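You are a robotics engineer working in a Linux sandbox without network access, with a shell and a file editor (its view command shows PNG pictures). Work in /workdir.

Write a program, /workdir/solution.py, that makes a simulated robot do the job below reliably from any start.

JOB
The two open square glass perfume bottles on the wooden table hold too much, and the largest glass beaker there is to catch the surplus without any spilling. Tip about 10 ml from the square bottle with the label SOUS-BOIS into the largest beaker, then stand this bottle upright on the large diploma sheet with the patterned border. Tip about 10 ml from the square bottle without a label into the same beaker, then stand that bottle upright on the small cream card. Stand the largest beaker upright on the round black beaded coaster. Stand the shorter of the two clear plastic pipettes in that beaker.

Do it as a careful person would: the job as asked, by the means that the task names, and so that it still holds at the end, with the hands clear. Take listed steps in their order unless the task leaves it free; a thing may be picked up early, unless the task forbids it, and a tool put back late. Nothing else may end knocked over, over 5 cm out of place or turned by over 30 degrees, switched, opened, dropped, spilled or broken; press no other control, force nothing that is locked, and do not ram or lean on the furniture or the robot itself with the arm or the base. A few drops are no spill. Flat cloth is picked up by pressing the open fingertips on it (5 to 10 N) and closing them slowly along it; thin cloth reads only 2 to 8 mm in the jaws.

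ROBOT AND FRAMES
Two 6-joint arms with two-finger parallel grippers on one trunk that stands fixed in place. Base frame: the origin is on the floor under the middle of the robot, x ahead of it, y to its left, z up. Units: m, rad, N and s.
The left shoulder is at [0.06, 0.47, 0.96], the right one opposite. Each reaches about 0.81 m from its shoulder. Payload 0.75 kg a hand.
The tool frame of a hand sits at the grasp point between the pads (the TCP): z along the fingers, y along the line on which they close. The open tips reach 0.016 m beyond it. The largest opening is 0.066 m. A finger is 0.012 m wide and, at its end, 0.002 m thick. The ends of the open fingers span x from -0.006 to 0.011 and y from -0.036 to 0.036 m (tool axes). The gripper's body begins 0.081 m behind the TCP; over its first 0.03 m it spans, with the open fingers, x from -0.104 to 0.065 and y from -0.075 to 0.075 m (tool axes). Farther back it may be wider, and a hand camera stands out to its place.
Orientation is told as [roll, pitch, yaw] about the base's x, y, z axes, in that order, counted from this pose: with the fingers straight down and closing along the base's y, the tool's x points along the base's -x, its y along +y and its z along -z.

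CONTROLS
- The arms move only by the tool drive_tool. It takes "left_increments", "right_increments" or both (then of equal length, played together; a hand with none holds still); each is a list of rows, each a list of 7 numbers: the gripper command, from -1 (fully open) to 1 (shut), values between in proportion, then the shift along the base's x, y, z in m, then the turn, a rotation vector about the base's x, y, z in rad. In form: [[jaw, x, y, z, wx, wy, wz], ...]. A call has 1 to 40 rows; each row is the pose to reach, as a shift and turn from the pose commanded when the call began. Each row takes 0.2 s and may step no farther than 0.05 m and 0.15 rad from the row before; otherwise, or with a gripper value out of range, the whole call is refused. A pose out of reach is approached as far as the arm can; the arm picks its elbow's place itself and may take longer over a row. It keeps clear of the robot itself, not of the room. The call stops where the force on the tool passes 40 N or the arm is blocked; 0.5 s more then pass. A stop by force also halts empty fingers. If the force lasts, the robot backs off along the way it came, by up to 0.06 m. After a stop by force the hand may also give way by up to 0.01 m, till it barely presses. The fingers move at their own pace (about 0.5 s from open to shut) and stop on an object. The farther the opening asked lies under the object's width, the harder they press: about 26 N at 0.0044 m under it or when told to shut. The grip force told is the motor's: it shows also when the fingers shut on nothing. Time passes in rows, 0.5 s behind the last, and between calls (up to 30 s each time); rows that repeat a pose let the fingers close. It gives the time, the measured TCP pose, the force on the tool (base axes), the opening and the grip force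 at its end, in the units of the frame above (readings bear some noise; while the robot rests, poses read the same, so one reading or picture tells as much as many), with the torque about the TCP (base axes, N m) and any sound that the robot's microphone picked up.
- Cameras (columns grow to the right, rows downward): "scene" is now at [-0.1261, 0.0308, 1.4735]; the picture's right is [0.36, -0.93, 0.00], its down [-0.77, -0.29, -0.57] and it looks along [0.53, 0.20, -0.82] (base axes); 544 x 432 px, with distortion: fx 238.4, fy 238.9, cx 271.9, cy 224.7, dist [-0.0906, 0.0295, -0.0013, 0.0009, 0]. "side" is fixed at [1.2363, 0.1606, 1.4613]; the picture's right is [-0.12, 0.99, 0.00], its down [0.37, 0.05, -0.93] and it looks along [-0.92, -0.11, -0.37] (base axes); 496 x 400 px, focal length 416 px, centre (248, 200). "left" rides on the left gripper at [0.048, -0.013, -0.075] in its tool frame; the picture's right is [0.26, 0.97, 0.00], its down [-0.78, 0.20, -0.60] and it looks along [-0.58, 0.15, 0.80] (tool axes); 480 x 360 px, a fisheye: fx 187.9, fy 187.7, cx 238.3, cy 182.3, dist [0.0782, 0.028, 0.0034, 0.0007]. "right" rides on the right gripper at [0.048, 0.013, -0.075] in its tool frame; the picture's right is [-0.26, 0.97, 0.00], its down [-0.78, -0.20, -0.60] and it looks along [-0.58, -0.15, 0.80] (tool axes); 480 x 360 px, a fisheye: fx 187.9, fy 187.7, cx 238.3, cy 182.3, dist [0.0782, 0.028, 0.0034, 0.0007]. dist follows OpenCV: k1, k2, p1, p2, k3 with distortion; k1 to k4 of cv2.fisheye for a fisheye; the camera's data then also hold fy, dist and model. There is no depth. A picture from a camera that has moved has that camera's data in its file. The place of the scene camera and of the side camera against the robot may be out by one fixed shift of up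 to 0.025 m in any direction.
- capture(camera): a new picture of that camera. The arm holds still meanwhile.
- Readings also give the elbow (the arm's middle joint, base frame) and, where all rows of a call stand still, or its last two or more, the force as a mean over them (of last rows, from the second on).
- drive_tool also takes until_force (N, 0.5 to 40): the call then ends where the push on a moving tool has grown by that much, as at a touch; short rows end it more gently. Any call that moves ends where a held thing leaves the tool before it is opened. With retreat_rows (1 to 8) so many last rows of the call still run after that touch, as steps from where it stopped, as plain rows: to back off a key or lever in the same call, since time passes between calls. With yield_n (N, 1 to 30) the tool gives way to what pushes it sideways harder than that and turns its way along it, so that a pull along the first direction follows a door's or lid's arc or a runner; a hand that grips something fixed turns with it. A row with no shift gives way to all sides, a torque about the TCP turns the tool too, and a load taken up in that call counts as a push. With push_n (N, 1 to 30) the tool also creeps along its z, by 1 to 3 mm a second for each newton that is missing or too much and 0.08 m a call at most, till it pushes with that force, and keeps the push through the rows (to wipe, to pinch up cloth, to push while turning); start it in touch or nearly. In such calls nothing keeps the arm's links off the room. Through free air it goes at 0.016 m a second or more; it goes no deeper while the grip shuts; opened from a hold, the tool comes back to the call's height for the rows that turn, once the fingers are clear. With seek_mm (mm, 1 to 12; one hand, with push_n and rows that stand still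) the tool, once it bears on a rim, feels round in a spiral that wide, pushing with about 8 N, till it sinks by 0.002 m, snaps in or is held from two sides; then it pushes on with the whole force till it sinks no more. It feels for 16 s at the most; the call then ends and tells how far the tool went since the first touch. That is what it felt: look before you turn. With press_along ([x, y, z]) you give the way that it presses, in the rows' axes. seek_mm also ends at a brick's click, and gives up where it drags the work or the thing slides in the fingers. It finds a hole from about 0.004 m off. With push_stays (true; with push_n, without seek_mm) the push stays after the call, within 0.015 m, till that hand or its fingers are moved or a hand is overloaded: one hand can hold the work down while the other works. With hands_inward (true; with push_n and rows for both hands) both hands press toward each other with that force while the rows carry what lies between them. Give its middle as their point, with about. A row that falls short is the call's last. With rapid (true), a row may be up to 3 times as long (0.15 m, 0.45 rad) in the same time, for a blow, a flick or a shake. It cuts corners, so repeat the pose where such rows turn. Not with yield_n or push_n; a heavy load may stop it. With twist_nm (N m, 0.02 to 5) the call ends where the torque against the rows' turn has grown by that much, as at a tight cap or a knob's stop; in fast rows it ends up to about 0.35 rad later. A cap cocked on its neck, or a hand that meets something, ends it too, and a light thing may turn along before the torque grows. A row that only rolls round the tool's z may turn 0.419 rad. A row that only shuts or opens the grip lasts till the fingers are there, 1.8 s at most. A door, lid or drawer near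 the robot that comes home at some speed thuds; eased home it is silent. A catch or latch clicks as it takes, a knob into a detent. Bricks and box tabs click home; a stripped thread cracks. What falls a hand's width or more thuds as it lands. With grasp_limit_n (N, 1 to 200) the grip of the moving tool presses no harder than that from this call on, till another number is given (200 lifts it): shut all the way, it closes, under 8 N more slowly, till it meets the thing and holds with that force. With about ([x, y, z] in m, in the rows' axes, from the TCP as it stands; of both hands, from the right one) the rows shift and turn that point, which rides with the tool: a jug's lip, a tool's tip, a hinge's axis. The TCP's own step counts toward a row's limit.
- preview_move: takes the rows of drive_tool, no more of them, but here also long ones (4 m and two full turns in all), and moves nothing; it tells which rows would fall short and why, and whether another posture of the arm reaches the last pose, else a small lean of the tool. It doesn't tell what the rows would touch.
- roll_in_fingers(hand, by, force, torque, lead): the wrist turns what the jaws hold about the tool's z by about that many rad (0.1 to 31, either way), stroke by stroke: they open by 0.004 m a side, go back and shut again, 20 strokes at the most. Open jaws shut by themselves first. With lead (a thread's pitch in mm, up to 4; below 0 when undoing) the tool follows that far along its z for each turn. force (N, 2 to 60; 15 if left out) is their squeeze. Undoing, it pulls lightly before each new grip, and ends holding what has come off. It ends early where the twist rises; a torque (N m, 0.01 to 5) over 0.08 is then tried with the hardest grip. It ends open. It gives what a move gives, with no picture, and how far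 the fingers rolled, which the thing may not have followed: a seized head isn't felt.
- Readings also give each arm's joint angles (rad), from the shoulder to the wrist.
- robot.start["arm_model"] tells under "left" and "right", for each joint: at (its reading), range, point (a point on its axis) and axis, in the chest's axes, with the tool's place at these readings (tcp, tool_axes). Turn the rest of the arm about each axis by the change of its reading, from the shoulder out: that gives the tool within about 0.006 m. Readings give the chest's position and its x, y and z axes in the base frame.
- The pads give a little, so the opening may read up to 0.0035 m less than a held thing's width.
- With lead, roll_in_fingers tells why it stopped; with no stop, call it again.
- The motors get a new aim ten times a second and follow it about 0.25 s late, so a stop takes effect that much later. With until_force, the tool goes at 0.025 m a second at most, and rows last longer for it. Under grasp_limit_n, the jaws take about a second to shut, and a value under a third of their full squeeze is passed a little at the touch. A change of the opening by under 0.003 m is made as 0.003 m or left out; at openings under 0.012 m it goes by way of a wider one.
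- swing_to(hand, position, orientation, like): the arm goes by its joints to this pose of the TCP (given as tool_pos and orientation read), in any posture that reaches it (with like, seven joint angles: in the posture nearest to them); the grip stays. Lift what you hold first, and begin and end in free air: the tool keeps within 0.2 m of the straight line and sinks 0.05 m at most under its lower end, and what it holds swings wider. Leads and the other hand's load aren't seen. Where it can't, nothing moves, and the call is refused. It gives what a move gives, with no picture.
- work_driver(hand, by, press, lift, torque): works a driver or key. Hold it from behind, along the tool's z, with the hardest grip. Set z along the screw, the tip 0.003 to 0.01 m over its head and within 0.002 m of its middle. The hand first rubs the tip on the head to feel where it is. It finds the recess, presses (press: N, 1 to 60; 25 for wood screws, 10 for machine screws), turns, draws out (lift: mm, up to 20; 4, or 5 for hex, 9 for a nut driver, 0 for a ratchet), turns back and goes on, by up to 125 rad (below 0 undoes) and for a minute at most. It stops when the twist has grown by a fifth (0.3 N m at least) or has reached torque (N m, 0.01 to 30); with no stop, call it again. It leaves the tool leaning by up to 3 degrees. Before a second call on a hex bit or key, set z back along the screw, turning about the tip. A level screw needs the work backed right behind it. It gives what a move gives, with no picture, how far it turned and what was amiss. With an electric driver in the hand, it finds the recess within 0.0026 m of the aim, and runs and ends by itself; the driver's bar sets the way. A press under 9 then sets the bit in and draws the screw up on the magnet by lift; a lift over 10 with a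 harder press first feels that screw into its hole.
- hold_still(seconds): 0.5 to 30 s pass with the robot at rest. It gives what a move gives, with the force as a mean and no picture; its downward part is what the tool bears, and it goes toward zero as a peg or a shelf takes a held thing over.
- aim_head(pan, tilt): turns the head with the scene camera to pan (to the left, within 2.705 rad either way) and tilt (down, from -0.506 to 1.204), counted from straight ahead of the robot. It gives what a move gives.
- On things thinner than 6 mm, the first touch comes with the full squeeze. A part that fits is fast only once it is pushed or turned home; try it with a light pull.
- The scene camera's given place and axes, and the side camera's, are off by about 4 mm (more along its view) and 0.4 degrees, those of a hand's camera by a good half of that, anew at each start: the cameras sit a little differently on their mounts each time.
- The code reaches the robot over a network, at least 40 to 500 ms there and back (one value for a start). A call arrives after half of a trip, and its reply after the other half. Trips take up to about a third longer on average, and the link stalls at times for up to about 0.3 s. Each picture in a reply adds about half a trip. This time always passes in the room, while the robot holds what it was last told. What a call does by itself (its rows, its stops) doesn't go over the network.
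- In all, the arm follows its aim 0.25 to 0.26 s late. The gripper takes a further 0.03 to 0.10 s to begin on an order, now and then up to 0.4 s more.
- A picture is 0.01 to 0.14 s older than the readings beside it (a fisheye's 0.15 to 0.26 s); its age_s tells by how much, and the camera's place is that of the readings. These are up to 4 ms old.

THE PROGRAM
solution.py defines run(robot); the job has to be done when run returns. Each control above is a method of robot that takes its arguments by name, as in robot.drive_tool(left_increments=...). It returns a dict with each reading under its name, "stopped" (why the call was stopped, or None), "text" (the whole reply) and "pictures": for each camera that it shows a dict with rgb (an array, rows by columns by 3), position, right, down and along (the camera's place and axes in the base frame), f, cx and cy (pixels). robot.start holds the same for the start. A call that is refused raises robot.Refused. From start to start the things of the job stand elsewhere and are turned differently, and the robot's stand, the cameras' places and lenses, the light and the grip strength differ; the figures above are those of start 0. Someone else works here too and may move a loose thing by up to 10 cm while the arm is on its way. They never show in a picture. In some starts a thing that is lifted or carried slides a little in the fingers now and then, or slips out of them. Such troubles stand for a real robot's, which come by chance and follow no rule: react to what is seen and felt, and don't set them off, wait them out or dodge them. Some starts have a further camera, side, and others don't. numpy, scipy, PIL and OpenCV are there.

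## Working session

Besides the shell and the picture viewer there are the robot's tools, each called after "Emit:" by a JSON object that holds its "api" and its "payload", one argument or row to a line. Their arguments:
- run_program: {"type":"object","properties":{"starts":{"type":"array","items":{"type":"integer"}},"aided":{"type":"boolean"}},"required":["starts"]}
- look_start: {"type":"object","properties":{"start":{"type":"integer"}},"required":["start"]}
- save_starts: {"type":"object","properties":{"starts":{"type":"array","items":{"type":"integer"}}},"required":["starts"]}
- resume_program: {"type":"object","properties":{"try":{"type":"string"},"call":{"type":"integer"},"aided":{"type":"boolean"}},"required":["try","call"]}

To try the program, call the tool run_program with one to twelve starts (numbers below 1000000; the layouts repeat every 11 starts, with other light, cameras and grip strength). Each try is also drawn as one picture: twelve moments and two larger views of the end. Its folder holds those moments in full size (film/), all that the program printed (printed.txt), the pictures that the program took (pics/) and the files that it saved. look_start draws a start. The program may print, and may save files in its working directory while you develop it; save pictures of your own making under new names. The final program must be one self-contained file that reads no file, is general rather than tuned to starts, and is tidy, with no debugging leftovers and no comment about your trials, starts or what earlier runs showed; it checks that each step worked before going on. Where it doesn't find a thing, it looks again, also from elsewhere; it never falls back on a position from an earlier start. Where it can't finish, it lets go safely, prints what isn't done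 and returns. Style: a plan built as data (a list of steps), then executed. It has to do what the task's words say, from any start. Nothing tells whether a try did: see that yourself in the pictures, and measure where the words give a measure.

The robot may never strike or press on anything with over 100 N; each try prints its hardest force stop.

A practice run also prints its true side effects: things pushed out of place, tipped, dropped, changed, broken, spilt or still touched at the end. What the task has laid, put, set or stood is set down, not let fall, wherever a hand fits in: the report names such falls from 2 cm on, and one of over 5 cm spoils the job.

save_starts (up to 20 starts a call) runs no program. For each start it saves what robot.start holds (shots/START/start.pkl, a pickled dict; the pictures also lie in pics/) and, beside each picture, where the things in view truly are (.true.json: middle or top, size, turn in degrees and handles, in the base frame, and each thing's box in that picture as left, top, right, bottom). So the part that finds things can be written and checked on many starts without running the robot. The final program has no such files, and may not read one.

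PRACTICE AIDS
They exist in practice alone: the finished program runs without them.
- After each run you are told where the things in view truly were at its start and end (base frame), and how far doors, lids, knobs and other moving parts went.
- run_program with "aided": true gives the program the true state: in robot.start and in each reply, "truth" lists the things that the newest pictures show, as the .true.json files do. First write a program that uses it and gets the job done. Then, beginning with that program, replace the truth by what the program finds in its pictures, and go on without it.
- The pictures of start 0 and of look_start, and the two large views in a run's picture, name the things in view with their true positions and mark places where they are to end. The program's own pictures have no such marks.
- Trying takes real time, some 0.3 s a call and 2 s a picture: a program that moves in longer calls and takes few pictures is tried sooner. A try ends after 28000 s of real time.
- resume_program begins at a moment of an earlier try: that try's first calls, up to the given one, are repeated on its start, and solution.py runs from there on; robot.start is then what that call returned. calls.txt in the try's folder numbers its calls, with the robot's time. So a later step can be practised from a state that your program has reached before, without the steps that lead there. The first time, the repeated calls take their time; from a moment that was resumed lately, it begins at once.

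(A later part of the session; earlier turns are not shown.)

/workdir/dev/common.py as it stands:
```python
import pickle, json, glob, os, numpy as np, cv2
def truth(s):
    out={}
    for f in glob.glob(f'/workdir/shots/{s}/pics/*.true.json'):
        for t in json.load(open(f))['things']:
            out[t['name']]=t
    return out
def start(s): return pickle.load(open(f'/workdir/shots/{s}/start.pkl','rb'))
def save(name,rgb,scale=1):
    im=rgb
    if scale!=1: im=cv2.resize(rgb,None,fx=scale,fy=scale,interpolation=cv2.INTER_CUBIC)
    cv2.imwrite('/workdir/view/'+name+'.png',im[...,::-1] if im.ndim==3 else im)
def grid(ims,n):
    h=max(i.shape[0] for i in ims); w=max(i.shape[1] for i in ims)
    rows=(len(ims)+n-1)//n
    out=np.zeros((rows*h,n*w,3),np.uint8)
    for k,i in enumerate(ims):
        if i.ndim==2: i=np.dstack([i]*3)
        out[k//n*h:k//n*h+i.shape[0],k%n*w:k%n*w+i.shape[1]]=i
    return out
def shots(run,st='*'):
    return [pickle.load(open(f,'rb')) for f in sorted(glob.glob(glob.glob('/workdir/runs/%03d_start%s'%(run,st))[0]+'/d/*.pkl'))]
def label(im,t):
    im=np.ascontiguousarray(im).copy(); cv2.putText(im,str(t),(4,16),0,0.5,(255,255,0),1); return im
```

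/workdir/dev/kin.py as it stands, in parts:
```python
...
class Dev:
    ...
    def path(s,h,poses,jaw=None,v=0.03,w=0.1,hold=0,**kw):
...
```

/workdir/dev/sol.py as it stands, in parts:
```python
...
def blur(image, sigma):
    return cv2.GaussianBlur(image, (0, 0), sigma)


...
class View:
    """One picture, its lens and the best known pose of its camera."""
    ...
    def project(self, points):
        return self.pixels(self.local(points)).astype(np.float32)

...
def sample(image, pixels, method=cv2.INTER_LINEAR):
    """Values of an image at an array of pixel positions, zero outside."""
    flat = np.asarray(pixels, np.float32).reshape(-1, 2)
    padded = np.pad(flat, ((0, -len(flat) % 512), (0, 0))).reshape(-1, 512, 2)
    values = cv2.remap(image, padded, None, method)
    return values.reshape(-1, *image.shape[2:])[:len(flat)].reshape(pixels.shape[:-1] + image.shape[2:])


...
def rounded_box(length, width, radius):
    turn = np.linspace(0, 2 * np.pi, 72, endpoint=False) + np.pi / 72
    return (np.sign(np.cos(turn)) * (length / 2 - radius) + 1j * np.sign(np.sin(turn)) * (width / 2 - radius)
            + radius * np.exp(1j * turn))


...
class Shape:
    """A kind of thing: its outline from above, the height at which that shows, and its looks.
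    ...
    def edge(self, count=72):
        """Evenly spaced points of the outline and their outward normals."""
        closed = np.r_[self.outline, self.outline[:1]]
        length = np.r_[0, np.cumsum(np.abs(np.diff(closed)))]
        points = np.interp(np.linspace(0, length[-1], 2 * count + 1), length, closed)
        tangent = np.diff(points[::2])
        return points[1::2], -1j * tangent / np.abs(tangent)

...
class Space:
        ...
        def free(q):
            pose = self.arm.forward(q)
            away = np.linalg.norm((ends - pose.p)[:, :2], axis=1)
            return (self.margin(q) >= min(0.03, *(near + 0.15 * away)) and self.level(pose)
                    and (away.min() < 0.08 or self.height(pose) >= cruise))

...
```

View /workdir/runs/008_start2/film.png

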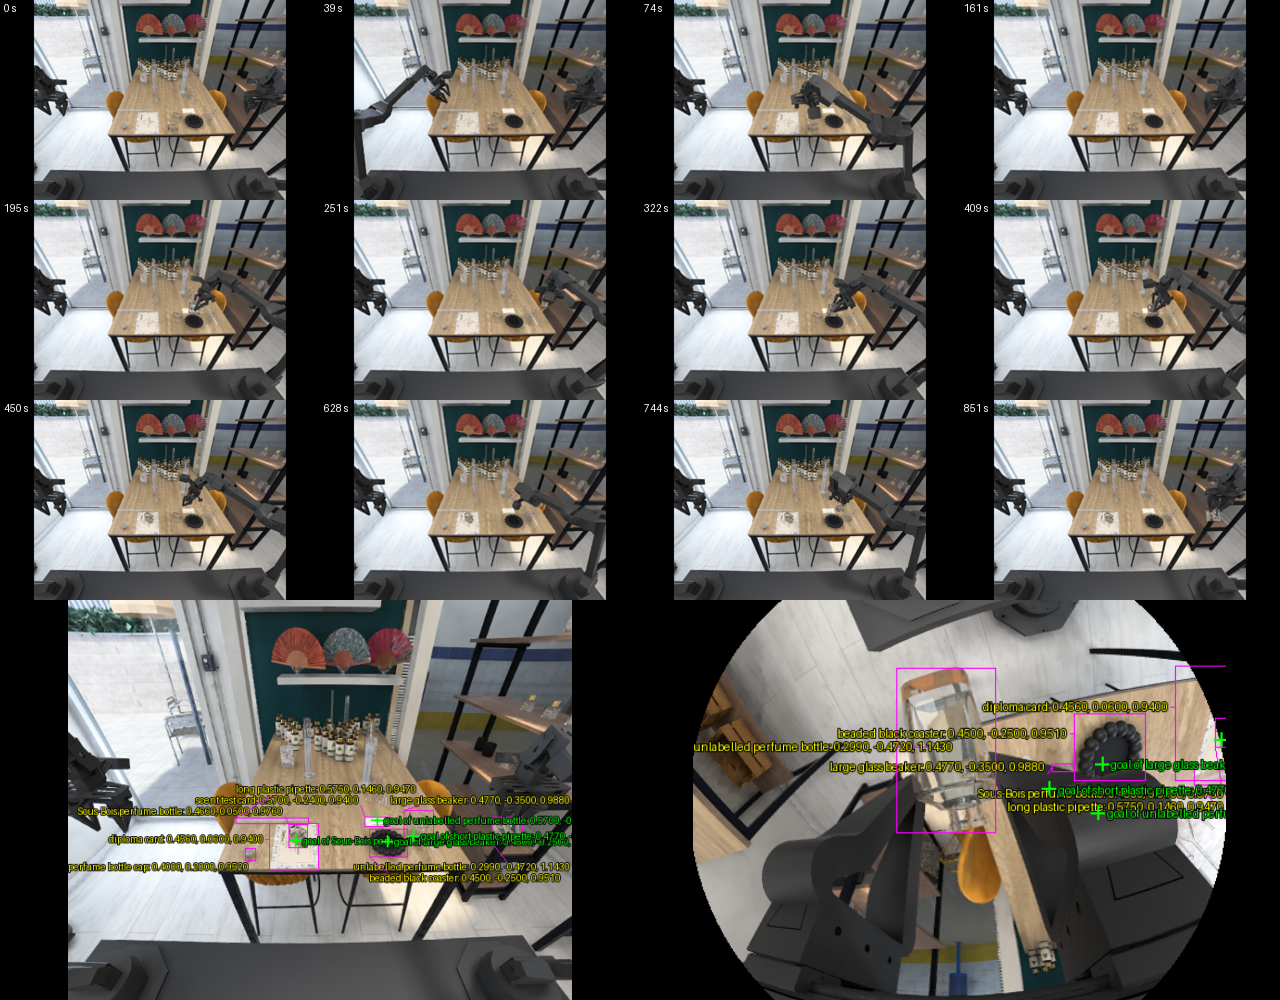

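```bash
cd /workdir/runs; grep "held err\|took\|set \[" 008_start2/log.txt | cut -c1-150 | head -60; echo; grep "held err\|took" 008_start3/log.txt | cut -c1-150 | awk 'NR%3==1' | head -30
```

```text
[  54   186  490]      took with right pitch 55 gap 0.0336 [0.    0.    0.037]
[  57   192  509]    look 4 right [ 0.381 -0.2    1.13 ] held err [-4. -2.  2.] tilt 0.2 true 0 yaw 90 true 89.0 gap 0.0336
[  60   197  527]    look 5 right [ 0.379 -0.201  1.129] held err [-3. -2.  2.] tilt 20.9 true 21 yaw 90 true 90.0 gap 0.0336
[  63   204  552]    look 6 right [ 0.383 -0.198  1.124] held err [-4. -2.  1.] tilt 21.2 true 21 yaw 90 true 90.0 gap 0.0336
[  66   209  572]    look 7 right [ 0.379 -0.2    1.126] held err [-3. -2.  2.] tilt 19.6 true 19 yaw 90 true 89.0 gap 0.0336
[  69   216  595]    look 8 right [ 0.383 -0.198  1.124] held err [-4. -2.  2.] tilt 19.8 true 20 yaw 90 true 90.0 gap 0.0336
[  72   227  632]      look 9 right [ 0.51  -0.365  1.09 ] held err [-7. -4.  0.] tilt 59.9 true 60 yaw 151 true 151.0 gap 0.0336
[  80   260  772]    look 10 right [ 0.381 -0.202  1.123] held err [-4. -2. -4.] tilt 0.4 true 1 yaw 90 true 89.0 gap 0.0336
[  83   265  789]    look 11 right [ 0.379 -0.198  1.128] held err [-6. -1. -4.] tilt 21.3 true 21 yaw 90 true 89.0 gap 0.0336
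[  86   272  812]    look 12 right [ 0.382 -0.199  1.124] held err [-2. -2. -4.] tilt 21.2 true 21 yaw 90 true 90.0 gap 0.0336
[  90   286  859]      look 13 right [ 0.516 -0.348  1.092] held err [-1. -5. -6.] tilt 60.1 true 56 yaw -180 true 180.0 gap 0.0336
[  99   325  998]    look 14 right [ 0.381 -0.201  1.12 ] held err [-3.  1. -9.] tilt 0.3 true 4 yaw 89 true 89.0 gap 0.0336
[ 102   330 1013]    look 15 right [ 0.379 -0.199  1.127] held err [-7.  2. -8.] tilt 21.2 true 21 yaw 90 true 88.0 gap 0.0336
[ 105   336 1030]    look 16 right [ 0.382 -0.198  1.124] held err [-1.  1. -9.] tilt 21.0 true 22 yaw 90 true 91.0 gap 0.0336
[ 109   348 1063]      look 17 right [ 0.507 -0.371  1.091] held err [ -1. -10. -13.] tilt 60.3 true 52 yaw 135 true 135.0 gap 0.0336
[ 118   387 1189]    look 18 right [ 0.381 -0.201  1.124] held err [ -3.   5. -13.] tilt 0.2 true 8 yaw 90 true 89.0 gap 0.0336
[ 121   392 1205]    look 19 right [ 0.381 -0.201  1.128] held err [ -8.   4. -12.] tilt 21.2 true 23 yaw 90 true 86.0 gap 0.0336
[ 124   399 1226]    look 20 right [ 0.382 -0.199  1.124] held err [  1.   4. -12.] tilt 21.3 true 23 yaw 91 true 93.0 gap 0.0336
[ 127   404 1243]    look 21 right [ 0.38  -0.199  1.124] held err [ -4.   8. -10.] tilt 19.4 true 28 yaw 90 true 89.0 gap 0.0336
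[ 130   411 1265]    look 22 right [ 0.383 -0.199  1.126] held err [ -4.  -1. -15.] tilt 19.8 true 11 yaw 90 true 89.0 gap 0.0336
[ 132   418 1288]      look 23 right [ 0.456 -0.079  1.105] held err [  4.  -4. -14.] tilt 8.1 true 1 yaw 15 true 14.0 gap 0.0336
[ 144   441 1359]      set [('short pipette', array([ 0.497, -0.395,  0.938]), -1), ('beaker', array([ 0.483, -0.348,  0.938]), 85), ('labelled bottle
[ 157   464 1414]      took with right pitch 50 gap 0.0336 [0.    0.    0.038]
[ 160   470 1430]    look 29 right [ 0.429 -0.164  1.131] held err [-3. -2.  2.] tilt 0.6 true 1 yaw 75 true -106.0 gap 0.0336
[ 163   475 1445]    look 30 right [ 0.425 -0.162  1.131] held err [-2. -2.  1.] tilt 21.0 true 21 yaw 75 true -106.0 gap 0.0336
[ 166   482 1465]    look 31 right [ 0.43  -0.159  1.122] held err [-3. -2.  1.] tilt 20.9 true 21 yaw 75 true -105.0 gap 0.0336
[ 169   487 1481]    look 32 right [ 0.426 -0.161  1.13 ] held err [-2. -3.  2.] tilt 20.1 true 20 yaw 75 true -105.0 gap 0.0336
[ 172   494 1500]    look 33 right [ 0.429 -0.163  1.126] held err [-2. -2.  1.] tilt 19.9 true 20 yaw 75 true -106.0 gap 0.0336
[ 175   506 1534]      look 34 right [ 0.509 -0.365  1.091] held err [-8. -3. -1.] tilt 59.6 true 60 yaw 150 true -30.0 gap 0.0336
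[ 183   539 1658]    look 35 right [ 0.425 -0.164  1.127] held err [-2. -1.  2.] tilt 0.9 true 1 yaw 75 true -106.0 gap 0.0336
[ 186   545 1674]    look 36 right [ 0.428 -0.162  1.126] held err [-2. -2.  1.] tilt 21.5 true 21 yaw 75 true -106.0 gap 0.0336
[ 189   551 1694]    look 37 right [ 0.429 -0.159  1.123] held err [-3. -2.  1.] tilt 20.7 true 21 yaw 75 true -106.0 gap 0.0336
[ 193   563 1730]      look 38 right [ 0.483 -0.379  1.092] held err [-6. -7. -5.] tilt 60.5 true 59 yaw 90 true -91.0 gap 0.0336
[ 201   596 1859]    look 39 right [ 0.427 -0.162  1.125] held err [-2. -0. -4.] tilt 0.5 true 1 yaw 75 true -106.0 gap 0.0336
[ 204   601 1871]    look 40 right [ 0.426 -0.161  1.129] held err [-4. -0. -4.] tilt 21.4 true 21 yaw 75 true -107.0 gap 0.0336
[ 207   608 1886]    look 41 right [ 0.429 -0.161  1.122] held err [-1. -1. -5.] tilt 20.8 true 21 yaw 75 true -105.0 gap 0.0336
[ 210   618 1910]      look 42 right [ 0.491 -0.379  1.091] held err [ -5.  -8. -10.] tilt 60.1 true 56 yaw 106 true -75.0 gap 0.0336
[ 219   656 2037]    look 43 right [ 0.426 -0.165  1.128] held err [-2.  3. -8.] tilt 0.7 true 4 yaw 75 true -106.0 gap 0.0336
[ 222   661 2050]    look 44 right [ 0.428 -0.16   1.124] held err [ -6.   5. -12.] tilt 21.4 true 22 yaw 75 true -107.0 gap 0.0333
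[ 225   668 2066]    look 45 right [ 0.429 -0.159  1.121] held err [  3.   2. -12.] tilt 20.7 true 21 yaw 75 true -104.0 gap 0.0333
[ 228   674 2080]    look 46 right [ 0.426 -0.161  1.13 ] held err [ 0.  6. -9.] tilt 20.2 true 24 yaw 75 true -105.0 gap 0.0333
[ 231   681 2094]    look 47 right [ 0.428 -0.163  1.126] held err [ -2.  -2. -14.] tilt 19.8 true 16 yaw 75 true -105.0 gap 0.0333
[ 234   694 2122]      look 48 right [ 0.449 -0.264  1.106] held err [ -1. -11. -19.] tilt 12.4 true 3 yaw -60 true 119.0 gap 0.0333
[ 247   718 2177]      look 50 right [ 0.455 -0.263  1.105] held err [ -2.  -9. -20.] tilt 12.2 true 16 yaw -61 true 119.0 gap 0.0336
[ 261   744 2236]      look 52 right [ 0.453 -0.264  1.106] held err [ -2. -10. -19.] tilt 12.5 true 13 yaw -60 true 119.0 gap 0.0336
[ 278   774 2304]      look 54 right [ 0.454 -0.265  1.107] held err [ -1. -11. -21.] tilt 12.3 true 18 yaw -60 true 119.0 gap 0.0333
[ 293   800 2363]      look 56 right [ 0.452 -0.266  1.106] held err [ -1. -13. -20.] tilt 12.2 true 13 yaw -60 true 118.0 gap 0.0333
[ 307   826 2428]      look 58 right [ 0.452 -0.266  1.105] held err [ -1. -13. -19.] tilt 12.4 true 14 yaw -60 true 118.0 gap 0.0333

[  47   167  446]      took with right pitch 35 gap 0.0335 [-0.001  0.     0.037]
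[  56   185  509]    look 4 right [ 0.369 -0.104  1.131] held err [ 1. -2.  2.] tilt 21.1 true 21 yaw -14 true 167.0 gap 0.0335
[  66   206  587]      look 7 right [ 0.345 -0.191  1.094] held err [ 2. -3.  1.] tilt 60.2 true 60 yaw -15 true 167.0 gap 0.0335
[  80   249  765]    look 10 right [ 0.369 -0.103  1.131] held err [ 1. -2.  1.] tilt 21.1 true 21 yaw -14 true 166.0 gap 0.0335
[  97   320 1013]    look 13 right [ 0.369 -0.099  1.123] held err [ 0. -3.  1.] tilt 21.2 true 22 yaw -15 true 165.0 gap 0.0335
[ 114   391 1241]    look 16 right [ 0.366 -0.1    1.127] held err [ 0. -3.  1.] tilt 0.5 true 0 yaw -14 true 166.0 gap 0.0335
[ 123   408 1296]    look 19 right [ 0.369 -0.103  1.121] held err [ 1. -3.  1.] tilt 20.2 true 20 yaw -15 true 165.0 gap 0.0335
[ 150   467 1456]      took with right pitch 40 gap 0.0332 [0.001 0.    0.037]
[ 159   487 1515]    look 29 right [ 0.43  -0.163  1.131] held err [-0. -2.  1.] tilt 21.0 true 21 yaw -29 true -29.0 gap 0.0332
[ 169   508 1576]      look 32 right [ 0.349 -0.183  1.093] held err [ 0. -3.  1.] tilt 60.4 true 60 yaw -29 true -29.0 gap 0.0332
[ 183   552 1725]    look 35 right [ 0.43  -0.164  1.131] held err [-0. -2.  1.] tilt 20.7 true 20 yaw -29 true -30.0 gap 0.0332
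[ 199   615 1912]    look 38 right [ 0.429 -0.159  1.124] held err [-1. -3. -0.] tilt 21.4 true 21 yaw -30 true -30.0 gap 0.0332
[ 216   673 2083]    look 41 right [ 0.428 -0.161  1.125] held err [-0. -2.  0.] tilt 0.4 true 0 yaw -30 true -30.0 gap 0.0332
[ 225   690 2121]    look 44 right [ 0.429 -0.162  1.122] held err [-0. -2. -1.] tilt 20.1 true 20 yaw -30 true -30.0 gap 0.0332
[ 253   750 2231]      took with right pitch 90 gap 0.004 [0.018 0.03  0.081]
[ 282   820 2359]      look 58 right [ 0.438 -0.143  1.084] held err [ 2. -2. -0.] tilt 92.0 true 90 yaw 60 true -30.0 gap 0.0115
```

```bash
cd /workdir/runs; for s in 0 2 3; do echo == $s; grep "presence\|find" 008_start$s/log.txt | sed 's/.*presence //; s/fit //; s/share //; s/off.*//' | cut -c1-60 | tr -d "[]'" | awk '{printf "%s| ", $0} END {print ""}' | cut -c1-3000; done
```

```text
== 0
diploma 0.85 0.97 | card 0.89 1.00 | coaster 0.76 1.00 | labelled bottle 0.56 1.00 | plain bottle 0.57 1.00 | beaker 0.47 0.25 | beaker 0.50 0.24 | beaker 0.48 0.25 | diploma 0.87 1.00 | long pipette 0.59 1.00 | plain bottle 0.23 1.00 |  131   445 1403      find plain bottle| diploma 0.87 1.00 | long pipette 0.68 0.88 | labelled bottle 0.60 1.00 | plain bottle 0.33 1.00 | diploma 0.87 1.00 | card 0.92 1.00 | coaster 0.75 1.00 | long pipette 0.64 1.00 | labelled bottle 0.55 1.00 | plain bottle 0.59 1.00 | beaker 0.50 0.25 | beaker 0.51 0.24 | beaker 0.43 0.25 | card 0.93 1.00 | coaster 0.81 1.00 | short pipette 0.83 1.00 | beaker 0.38 1.00 | card 0.75 1.00 | coaster 0.80 1.00 | short pipette 0.67 1.00 | beaker 0.56 1.00 | plain bottle 0.51 1.00 | card 0.73 1.00 | coaster 0.80 1.00 | short pipette 0.71 1.00 | beaker 0.55 1.00 | plain bottle 0.52 1.00 | card 0.69 0.97 | coaster 0.83 1.00 | short pipette 0.99 0.11 | plain bottle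 0.67 0.12 | card 0.65 1.00 | coaster 0.72 1.00 | short pipette 0.88 1.00 | beaker 0.39 1.00 | plain bottle 0.42 0.86 | card 0.65 1.00 | coaster 0.77 1.00 | short pipette 0.89 1.00 | beaker 0.54 1.00 | plain bottle 0.28 0.62 | card 0.44 0.62 | coaster 0.72 0.92 | beaker 0.56 0.54 | plain bottle 0.38 0.54 |  289   879 2562      find card| 
== 2
diploma 0.84 1.00 | coaster 0.79 0.81 | labelled bottle 0.54 1.00 | plain bottle 0.53 1.00 | beaker 0.15 0.07 | beaker 0.14 0.06 | beaker 0.41 0.07 | diploma 0.88 1.00 | long pipette 0.67 1.00 | plain bottle 0.43 1.00 | diploma 0.88 1.00 | long pipette 0.65 1.00 | labelled bottle 0.42 1.00 | plain bottle 0.39 1.00 | diploma 0.85 1.00 | card 0.91 1.00 | coaster 0.78 1.00 | long pipette 0.68 1.00 | beaker 0.40 1.00 | labelled bottle 0.25 1.00 | plain bottle 0.59 1.00 | beaker 0.08 0.01 | beaker 0.37 0.06 | beaker 0.36 0.03 | card 0.90 1.00 | coaster 0.75 1.00 | short pipette 0.65 1.00 | beaker 0.30 0.67 | card 0.90 1.00 | coaster 0.72 1.00 | short pipette 0.64 1.00 | beaker 0.35 0.78 | card 0.90 1.00 | coaster 0.72 1.00 | short pipette 0.64 1.00 | beaker 0.33 0.76 | card 0.90 1.00 | coaster 0.73 1.00 | short pipette 0.65 1.00 | beaker 0.29 0.78 | card 0.90 1.00 | coaster 0.75 1.00 | short pipette 0.66 1.00 | beaker 0.28 0.74 | card 0.90 1.00 | coaster 0.76 1.00 | short pipette 0.66 1.00 | beaker 0.28 0.74 | 
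== 3
diploma 0.87 0.99 | card 0.91 1.00 | coaster 0.80 1.00 | long pipette 0.66 0.93 | beaker 0.55 1.00 | labelled bottle 0.57 1.00 | plain bottle 0.46 1.00 | beaker 0.03 0.00 | beaker 0.00 0.00 | beaker 0.00 0.00 | diploma 0.87 1.00 | coaster 0.83 1.00 | long pipette 0.73 1.00 | plain bottle 0.54 1.00 | diploma 0.86 1.00 | coaster 0.83 1.00 | long pipette 0.66 1.00 | labelled bottle 0.50 1.00 | plain bottle 0.52 1.00 | diploma 0.85 1.00 | card 0.92 1.00 | coaster 0.82 1.00 | long pipette 0.68 1.00 | labelled bottle 0.39 1.00 | plain bottle 0.52 1.00 | beaker 0.00 0.00 | beaker 0.00 0.00 | beaker 0.00 0.00 | card 0.92 1.00 | coaster 0.81 1.00 | short pipette 0.72 1.00 | beaker 0.46 0.72 | card 0.74 1.00 | coaster 0.82 1.00 | short pipette 0.61 1.00 | beaker 0.60 1.00 | plain bottle 0.54 1.00 | card 0.74 1.00 | coaster 0.85 1.00 | short pipette 0.79 1.00 | beaker 0.63 1.00 | plain bottle 0.44 1.00 | card 0.63 1.00 | coaster 0.85 1.00 | short pipette 0.86 1.00 | plain bottle 0.33 1.00 | card 0.73 1.00 | coaster 0.69 1.00 | short pipette 0.86 1.00 | beaker 0.47 1.00 | plain bottle 0.52 1.00 | card 0.67 1.00 | coaster 0.83 1.00 | short pipette 0.90 1.00 | beaker 0.40 1.00 | plain bottle 0.44 1.00 | card 0.61 1.00 | coaster 0.79 1.00 | beaker 0.42 1.00 | plain bottle 0.37 1.00 | 
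```

```bash
cd /workdir/dev && cat > vs.py <<'EOF'
from sol import *
from common import *
np.set_printoptions(precision=3,suppress=True,linewidth=200)
NAMES={'diploma':'diploma card','card':'scent test card','coaster':'beaded black coaster','long pipette':'long plastic pipette','short pipette':'short plastic pipette','beaker':'large glass beaker','labelled bottle':'Sous-Bois perfume bottle','plain bottle':'unlabelled perfume bottle'}
def load(run,n):
    d=pickle.load(open('/workdir/runs/%s/v/%03d.pkl'%(run,n),'rb'))
    v=View(dict(rgb=d['rgb'],position=d['told'].p,right=d['told'].R[:,0],down=d['told'].R[:,1],along=d['told'].R[:,2],f=d['focal'][0],fy=d['focal'][1],cx=d['centre'][0],cy=d['centre'][1],dist=d['dist'],model='fisheye' if d['fisheye'] else None))
    v.open=v.free.copy()
    v.pose=d['pose']; v.free=np.unpackbits(d['free'])[:v.free.size].reshape(v.free.shape); v.d=d; v.n=n; v.run=run; v.tag=d['tag']
    return v
def every(run): return [load(run,int(os.path.basename(f)[:3])) for f in sorted(glob.glob('/workdir/runs/%s/v/*.pkl'%run))]
EOF
python - <<'EOF'
from vs import *
ims=[]
for run,ns in (('008_start0',None),('008_start2',None),('008_start3',None)):
    V=[v for v in every(run) if v.tag.startswith('gauge') and v.d['load']=='labelled bottle']
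    ims+= [label(v.rgb[::-1,::-1][40:340,110:370],v.tag[6:]) for v in V if v.tag[-1]=='0']
save('a',grid(ims,4),1.6)
EOF
```

```text
(no output)
```

View /workdir/view/a.png

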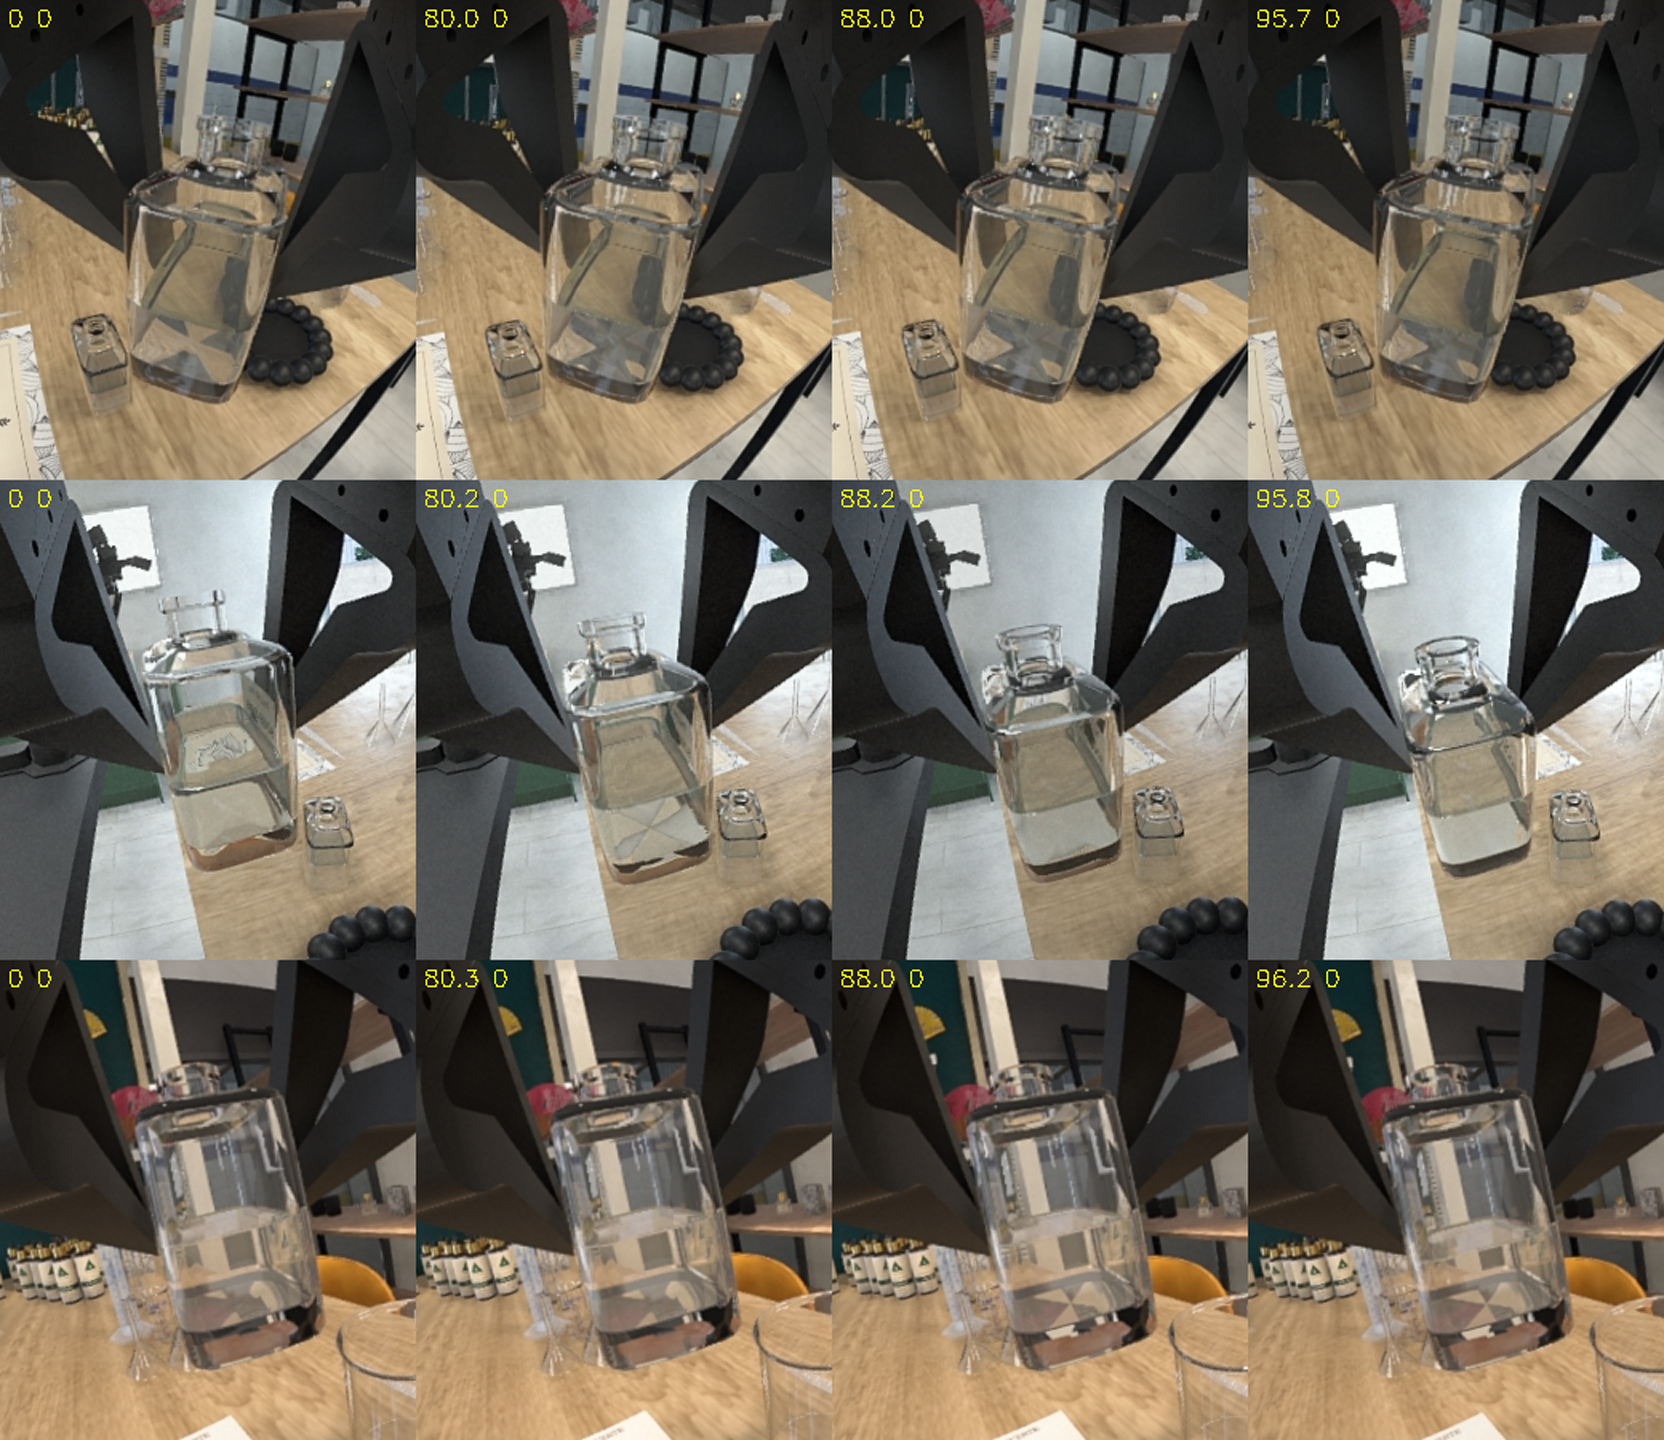

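```bash
cd /workdir/dev && cat > t_held.py <<'EOF'
from vs import *
def cam_in_bottle(v,hold=None):
    import copy; w=copy.copy(v); w.pose=(hold or v.d['hold'])@v.d['lens']; return w
def ring(o,z): return np.c_[o.real,o.imag,np.full(len(o),z)]
def circ(r): return r*np.exp(1j*np.linspace(0,2*np.pi,40))
def draw(im,w,pts,c,k):
    for p in w.project(pts): cv2.circle(im,(int(p[0]*k+k/2),int(p[1]*k+k/2)),1,c,-1)
if __name__=='__main__':
  ims=[]
  for run,b in (('008_start0','labelled bottle'),('008_start2','labelled bottle'),('008_start2','plain bottle'),('008_start3','labelled bottle'),('008_start3','plain bottle')):
    V=[v for v in every(run) if v.d.get('load')==b and v.tag.startswith('gauge 0')]
    E=0
    for v in V:
        g=np.gradient(blur(v.light,0.7)); e=g[1]+1j*g[0]; e=e/np.hypot(abs(e),0.035); E=E+e*e/len(V)
    k=4; im=cv2.resize(np.uint8(np.clip(abs(E)*300,0,255)),None,fx=k,fy=k,interpolation=cv2.INTER_CUBIC); im=np.dstack([im]*3)
    w=cam_in_bottle(V[0]); o=Shape(rounded_box(0.058,0.034,0.005),0,0,'',0,0).edge(90)[0]
    for z in (0,0.054): draw(im,w,ring(o,z),(255,0,0),k)
    draw(im,w,ring(circ(0.008),0.071),(0,255,0),k); draw(im,w,ring(circ(0.0065),0.059),(0,255,0),k)
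    c=w.project(np.array([-0.02,0,0.036]))*k
    ims.append(im[int(c[1])-400:int(c[1])+400,int(c[0])-270:int(c[0])+270][::-1,::-1])
  save('a',grid(ims,3))
EOF
python t_held.py
```

```text
(no output)
```

View /workdir/view/a.png

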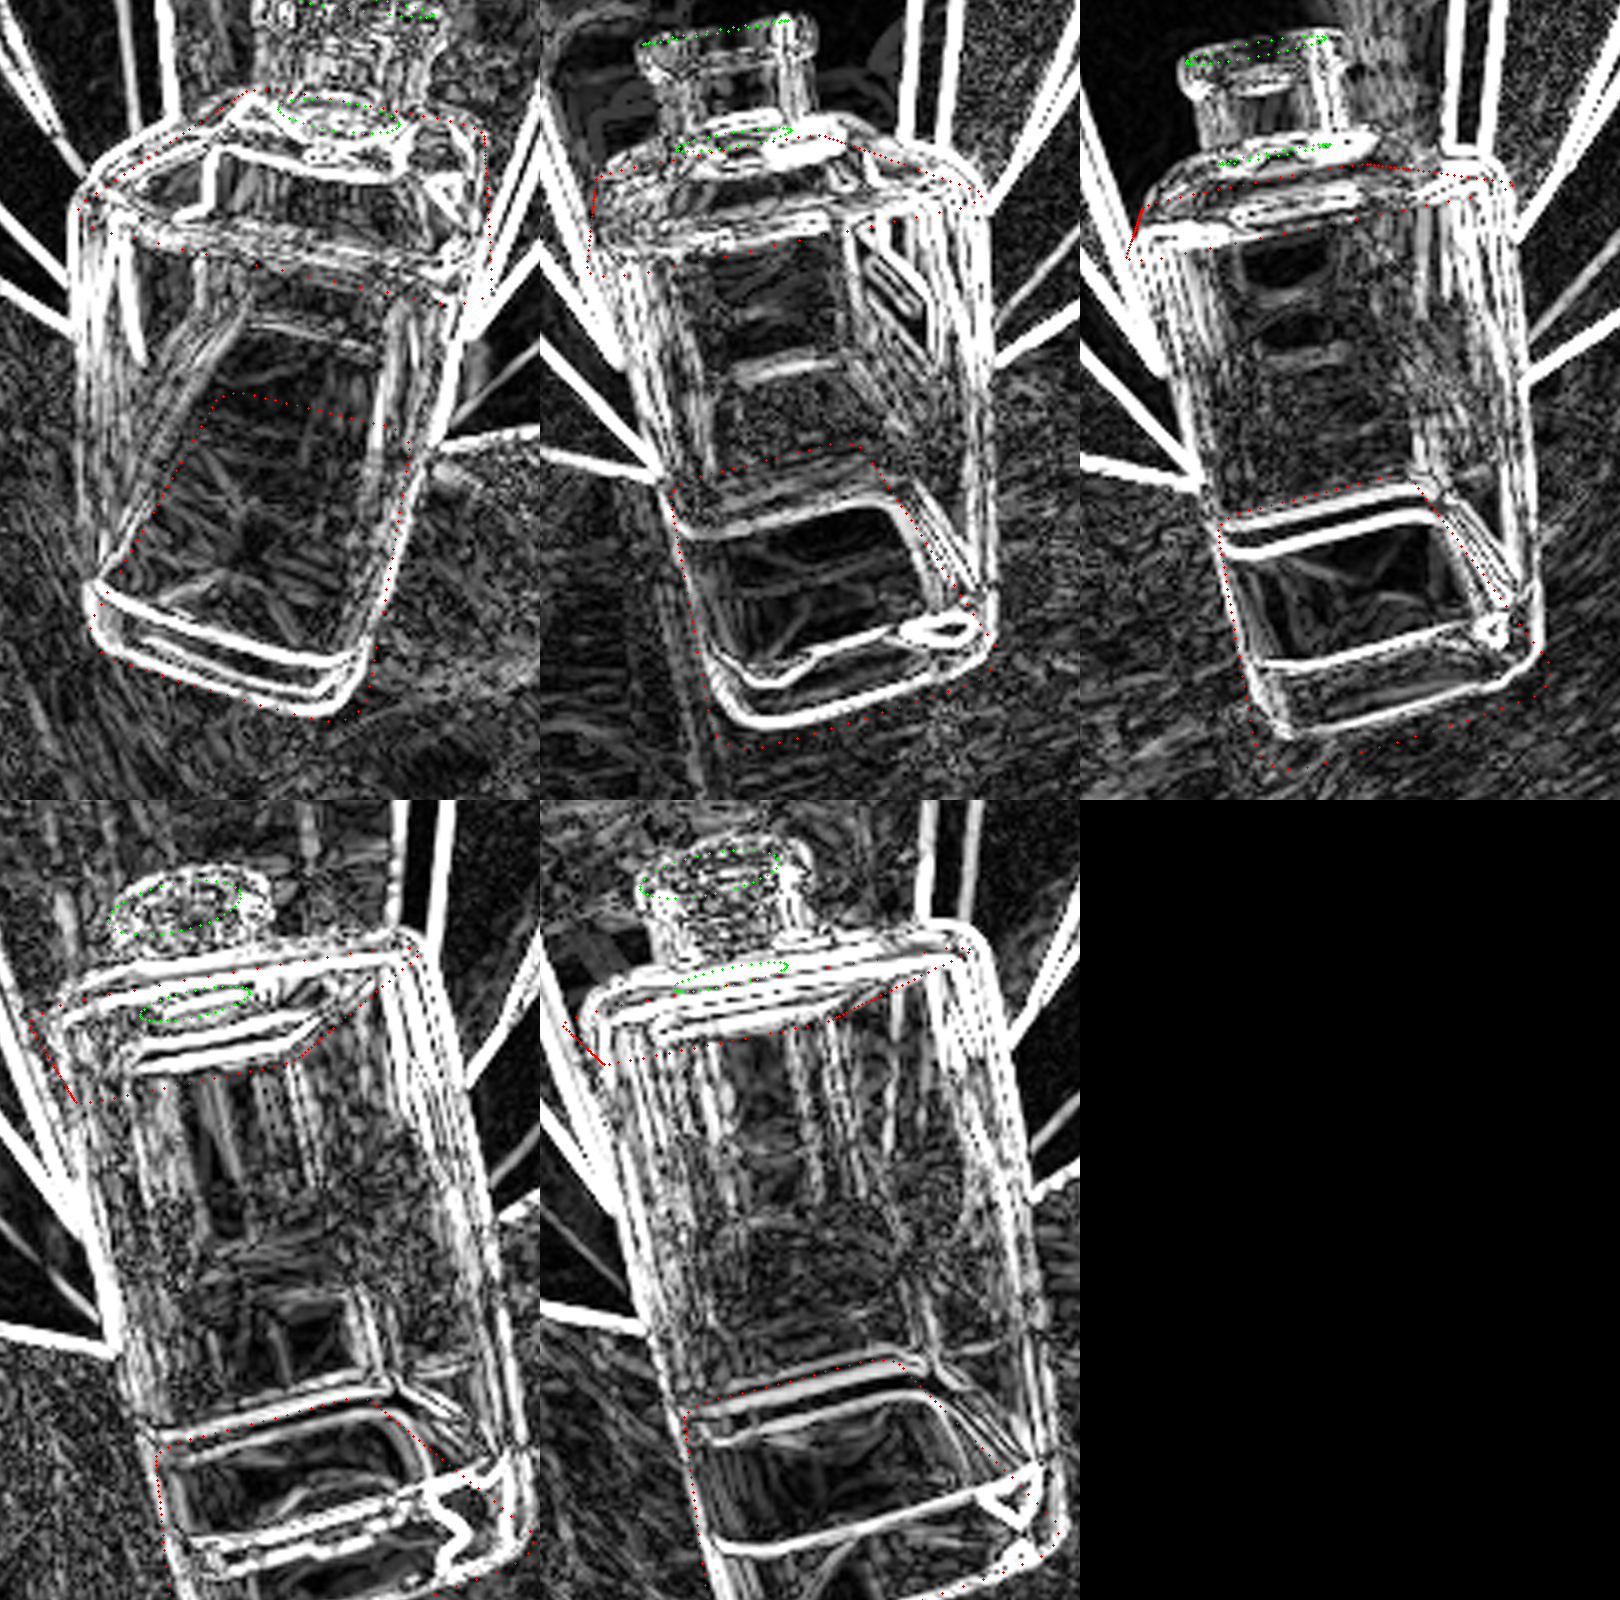

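```bash
cd /workdir/dev && cat > t_face.py <<'EOF'
from t_held import *
def face(v,hold=None,step=0.00025):
    w=cam_in_bottle(v,hold); z,y=np.mgrid[0.058:-0.002:-step,0.018:-0.018:-step]
    return sample(v.rgb,w.project(np.stack([np.full_like(y,-0.0267),y,z],-1)),cv2.INTER_CUBIC)
if __name__=='__main__':
  rows=[]
  for run,b in (('008_start0','labelled bottle'),('008_start0','plain bottle'),('008_start2','plain bottle'),('008_start3','labelled bottle'),('008_start3','plain bottle')):
    V=[v for v in every(run) if v.d.get('load')==b and v.tag.startswith('gauge') and v.tag[-1] in '012']
    for v in V:
        im=face(v); im=np.uint8(np.clip((im-im.mean())*1.8+128,0,255))
        for z in range(0,58,10): im[int((58-z)*4),:8]=(255,0,0)
        rows.append(label(im,v.tag[6:]))
  save('a',grid(rows,12))
EOF
python t_face.py
```

```text
(no output)
```

View /workdir/view/a.png

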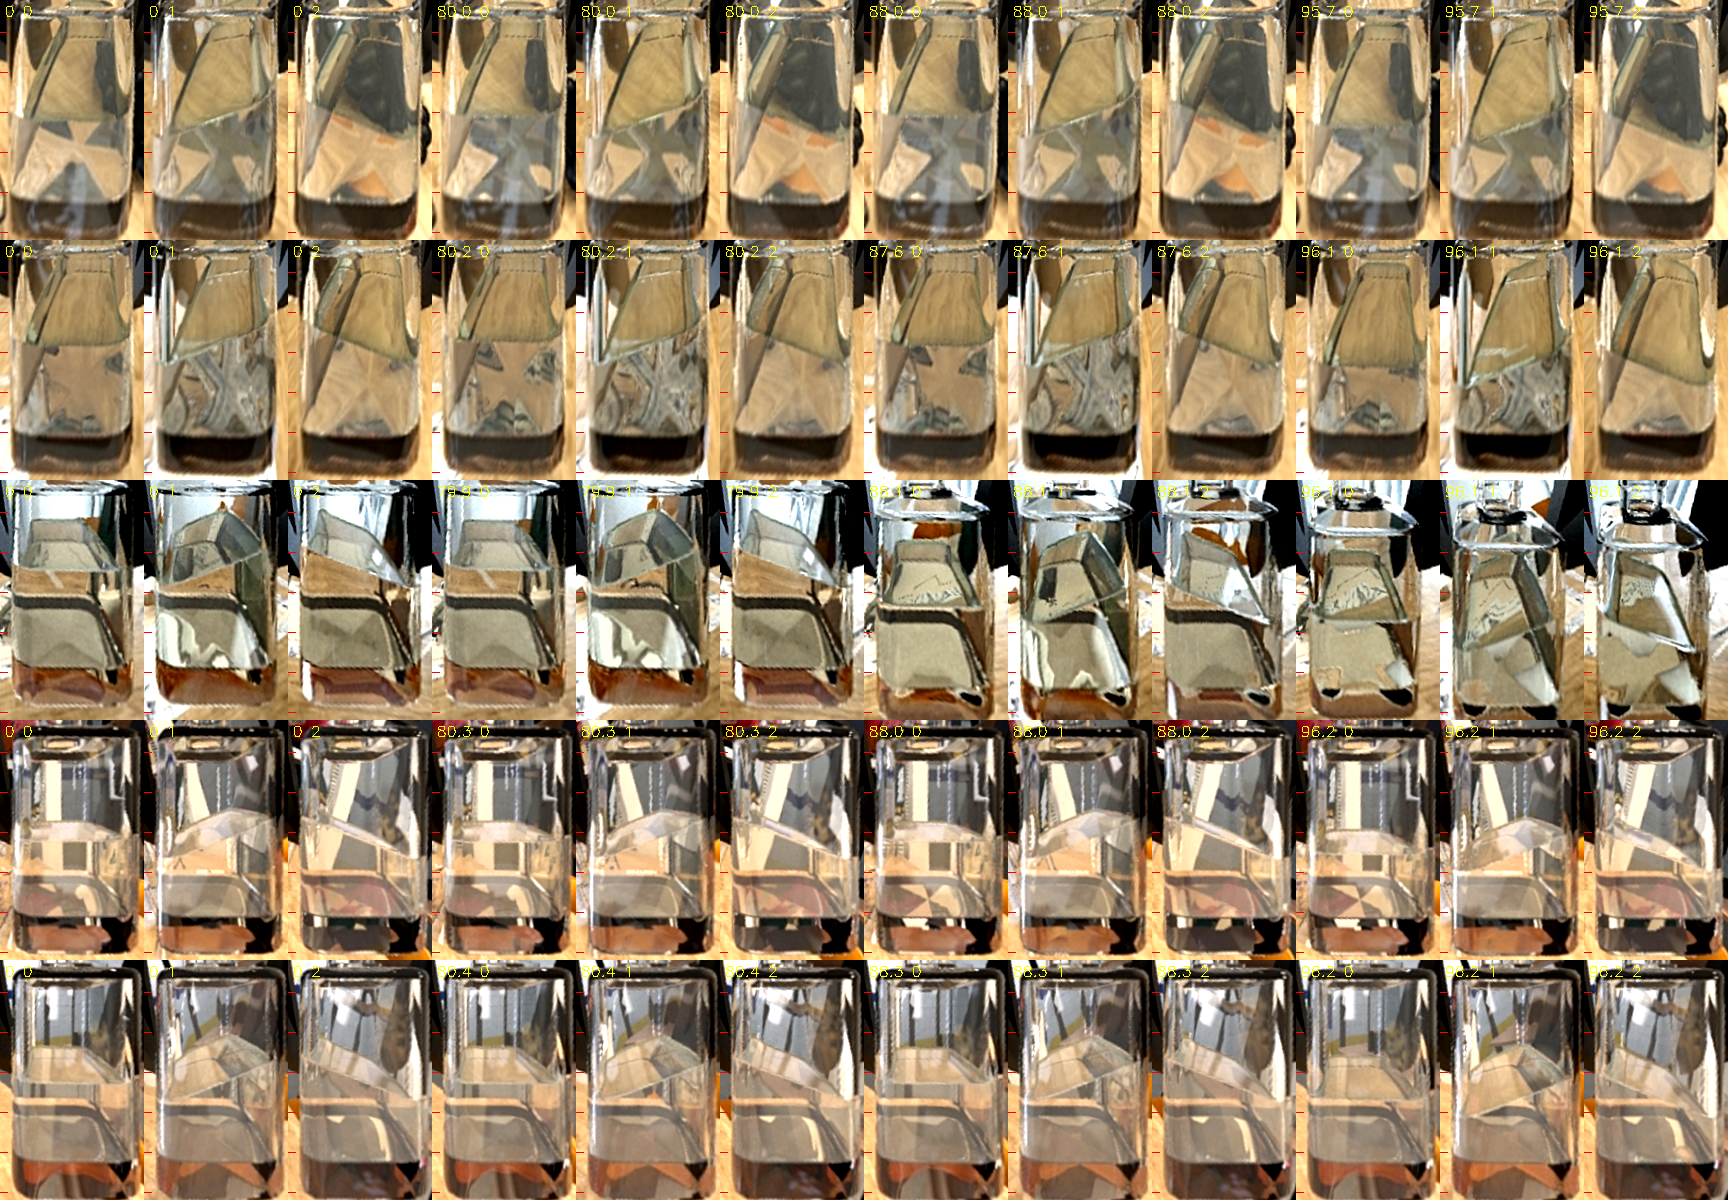

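```bash
cd /workdir/dev && cat > t_face2.py <<'EOF'
from t_face import *
rows=[]
for run,b in (('008_start0','labelled bottle'),('008_start2','plain bottle'),('008_start3','labelled bottle'),('008_start3','plain bottle')):
    V=[v for v in every(run) if v.d.get('load')==b and v.tag.startswith('gauge 0')]
    F=[face(v) for v in V]
    rows+=[label(np.uint8(np.clip((im-im.mean())*1.8+128,0,255)),v.tag[6:]) for im,v in zip(F,V)]
    for im in F:
        c=np.log(np.float32(im)+8); g=blur(c[...,1]-0.6*c[...,0]-0.4*c[...,2],1.5)
        rows.append(np.uint8(np.clip((g-np.median(g))*2500+128,0,255)))
save('a',grid(rows,10),1.2)
EOF
python t_face2.py
```

```text
(no output)
```

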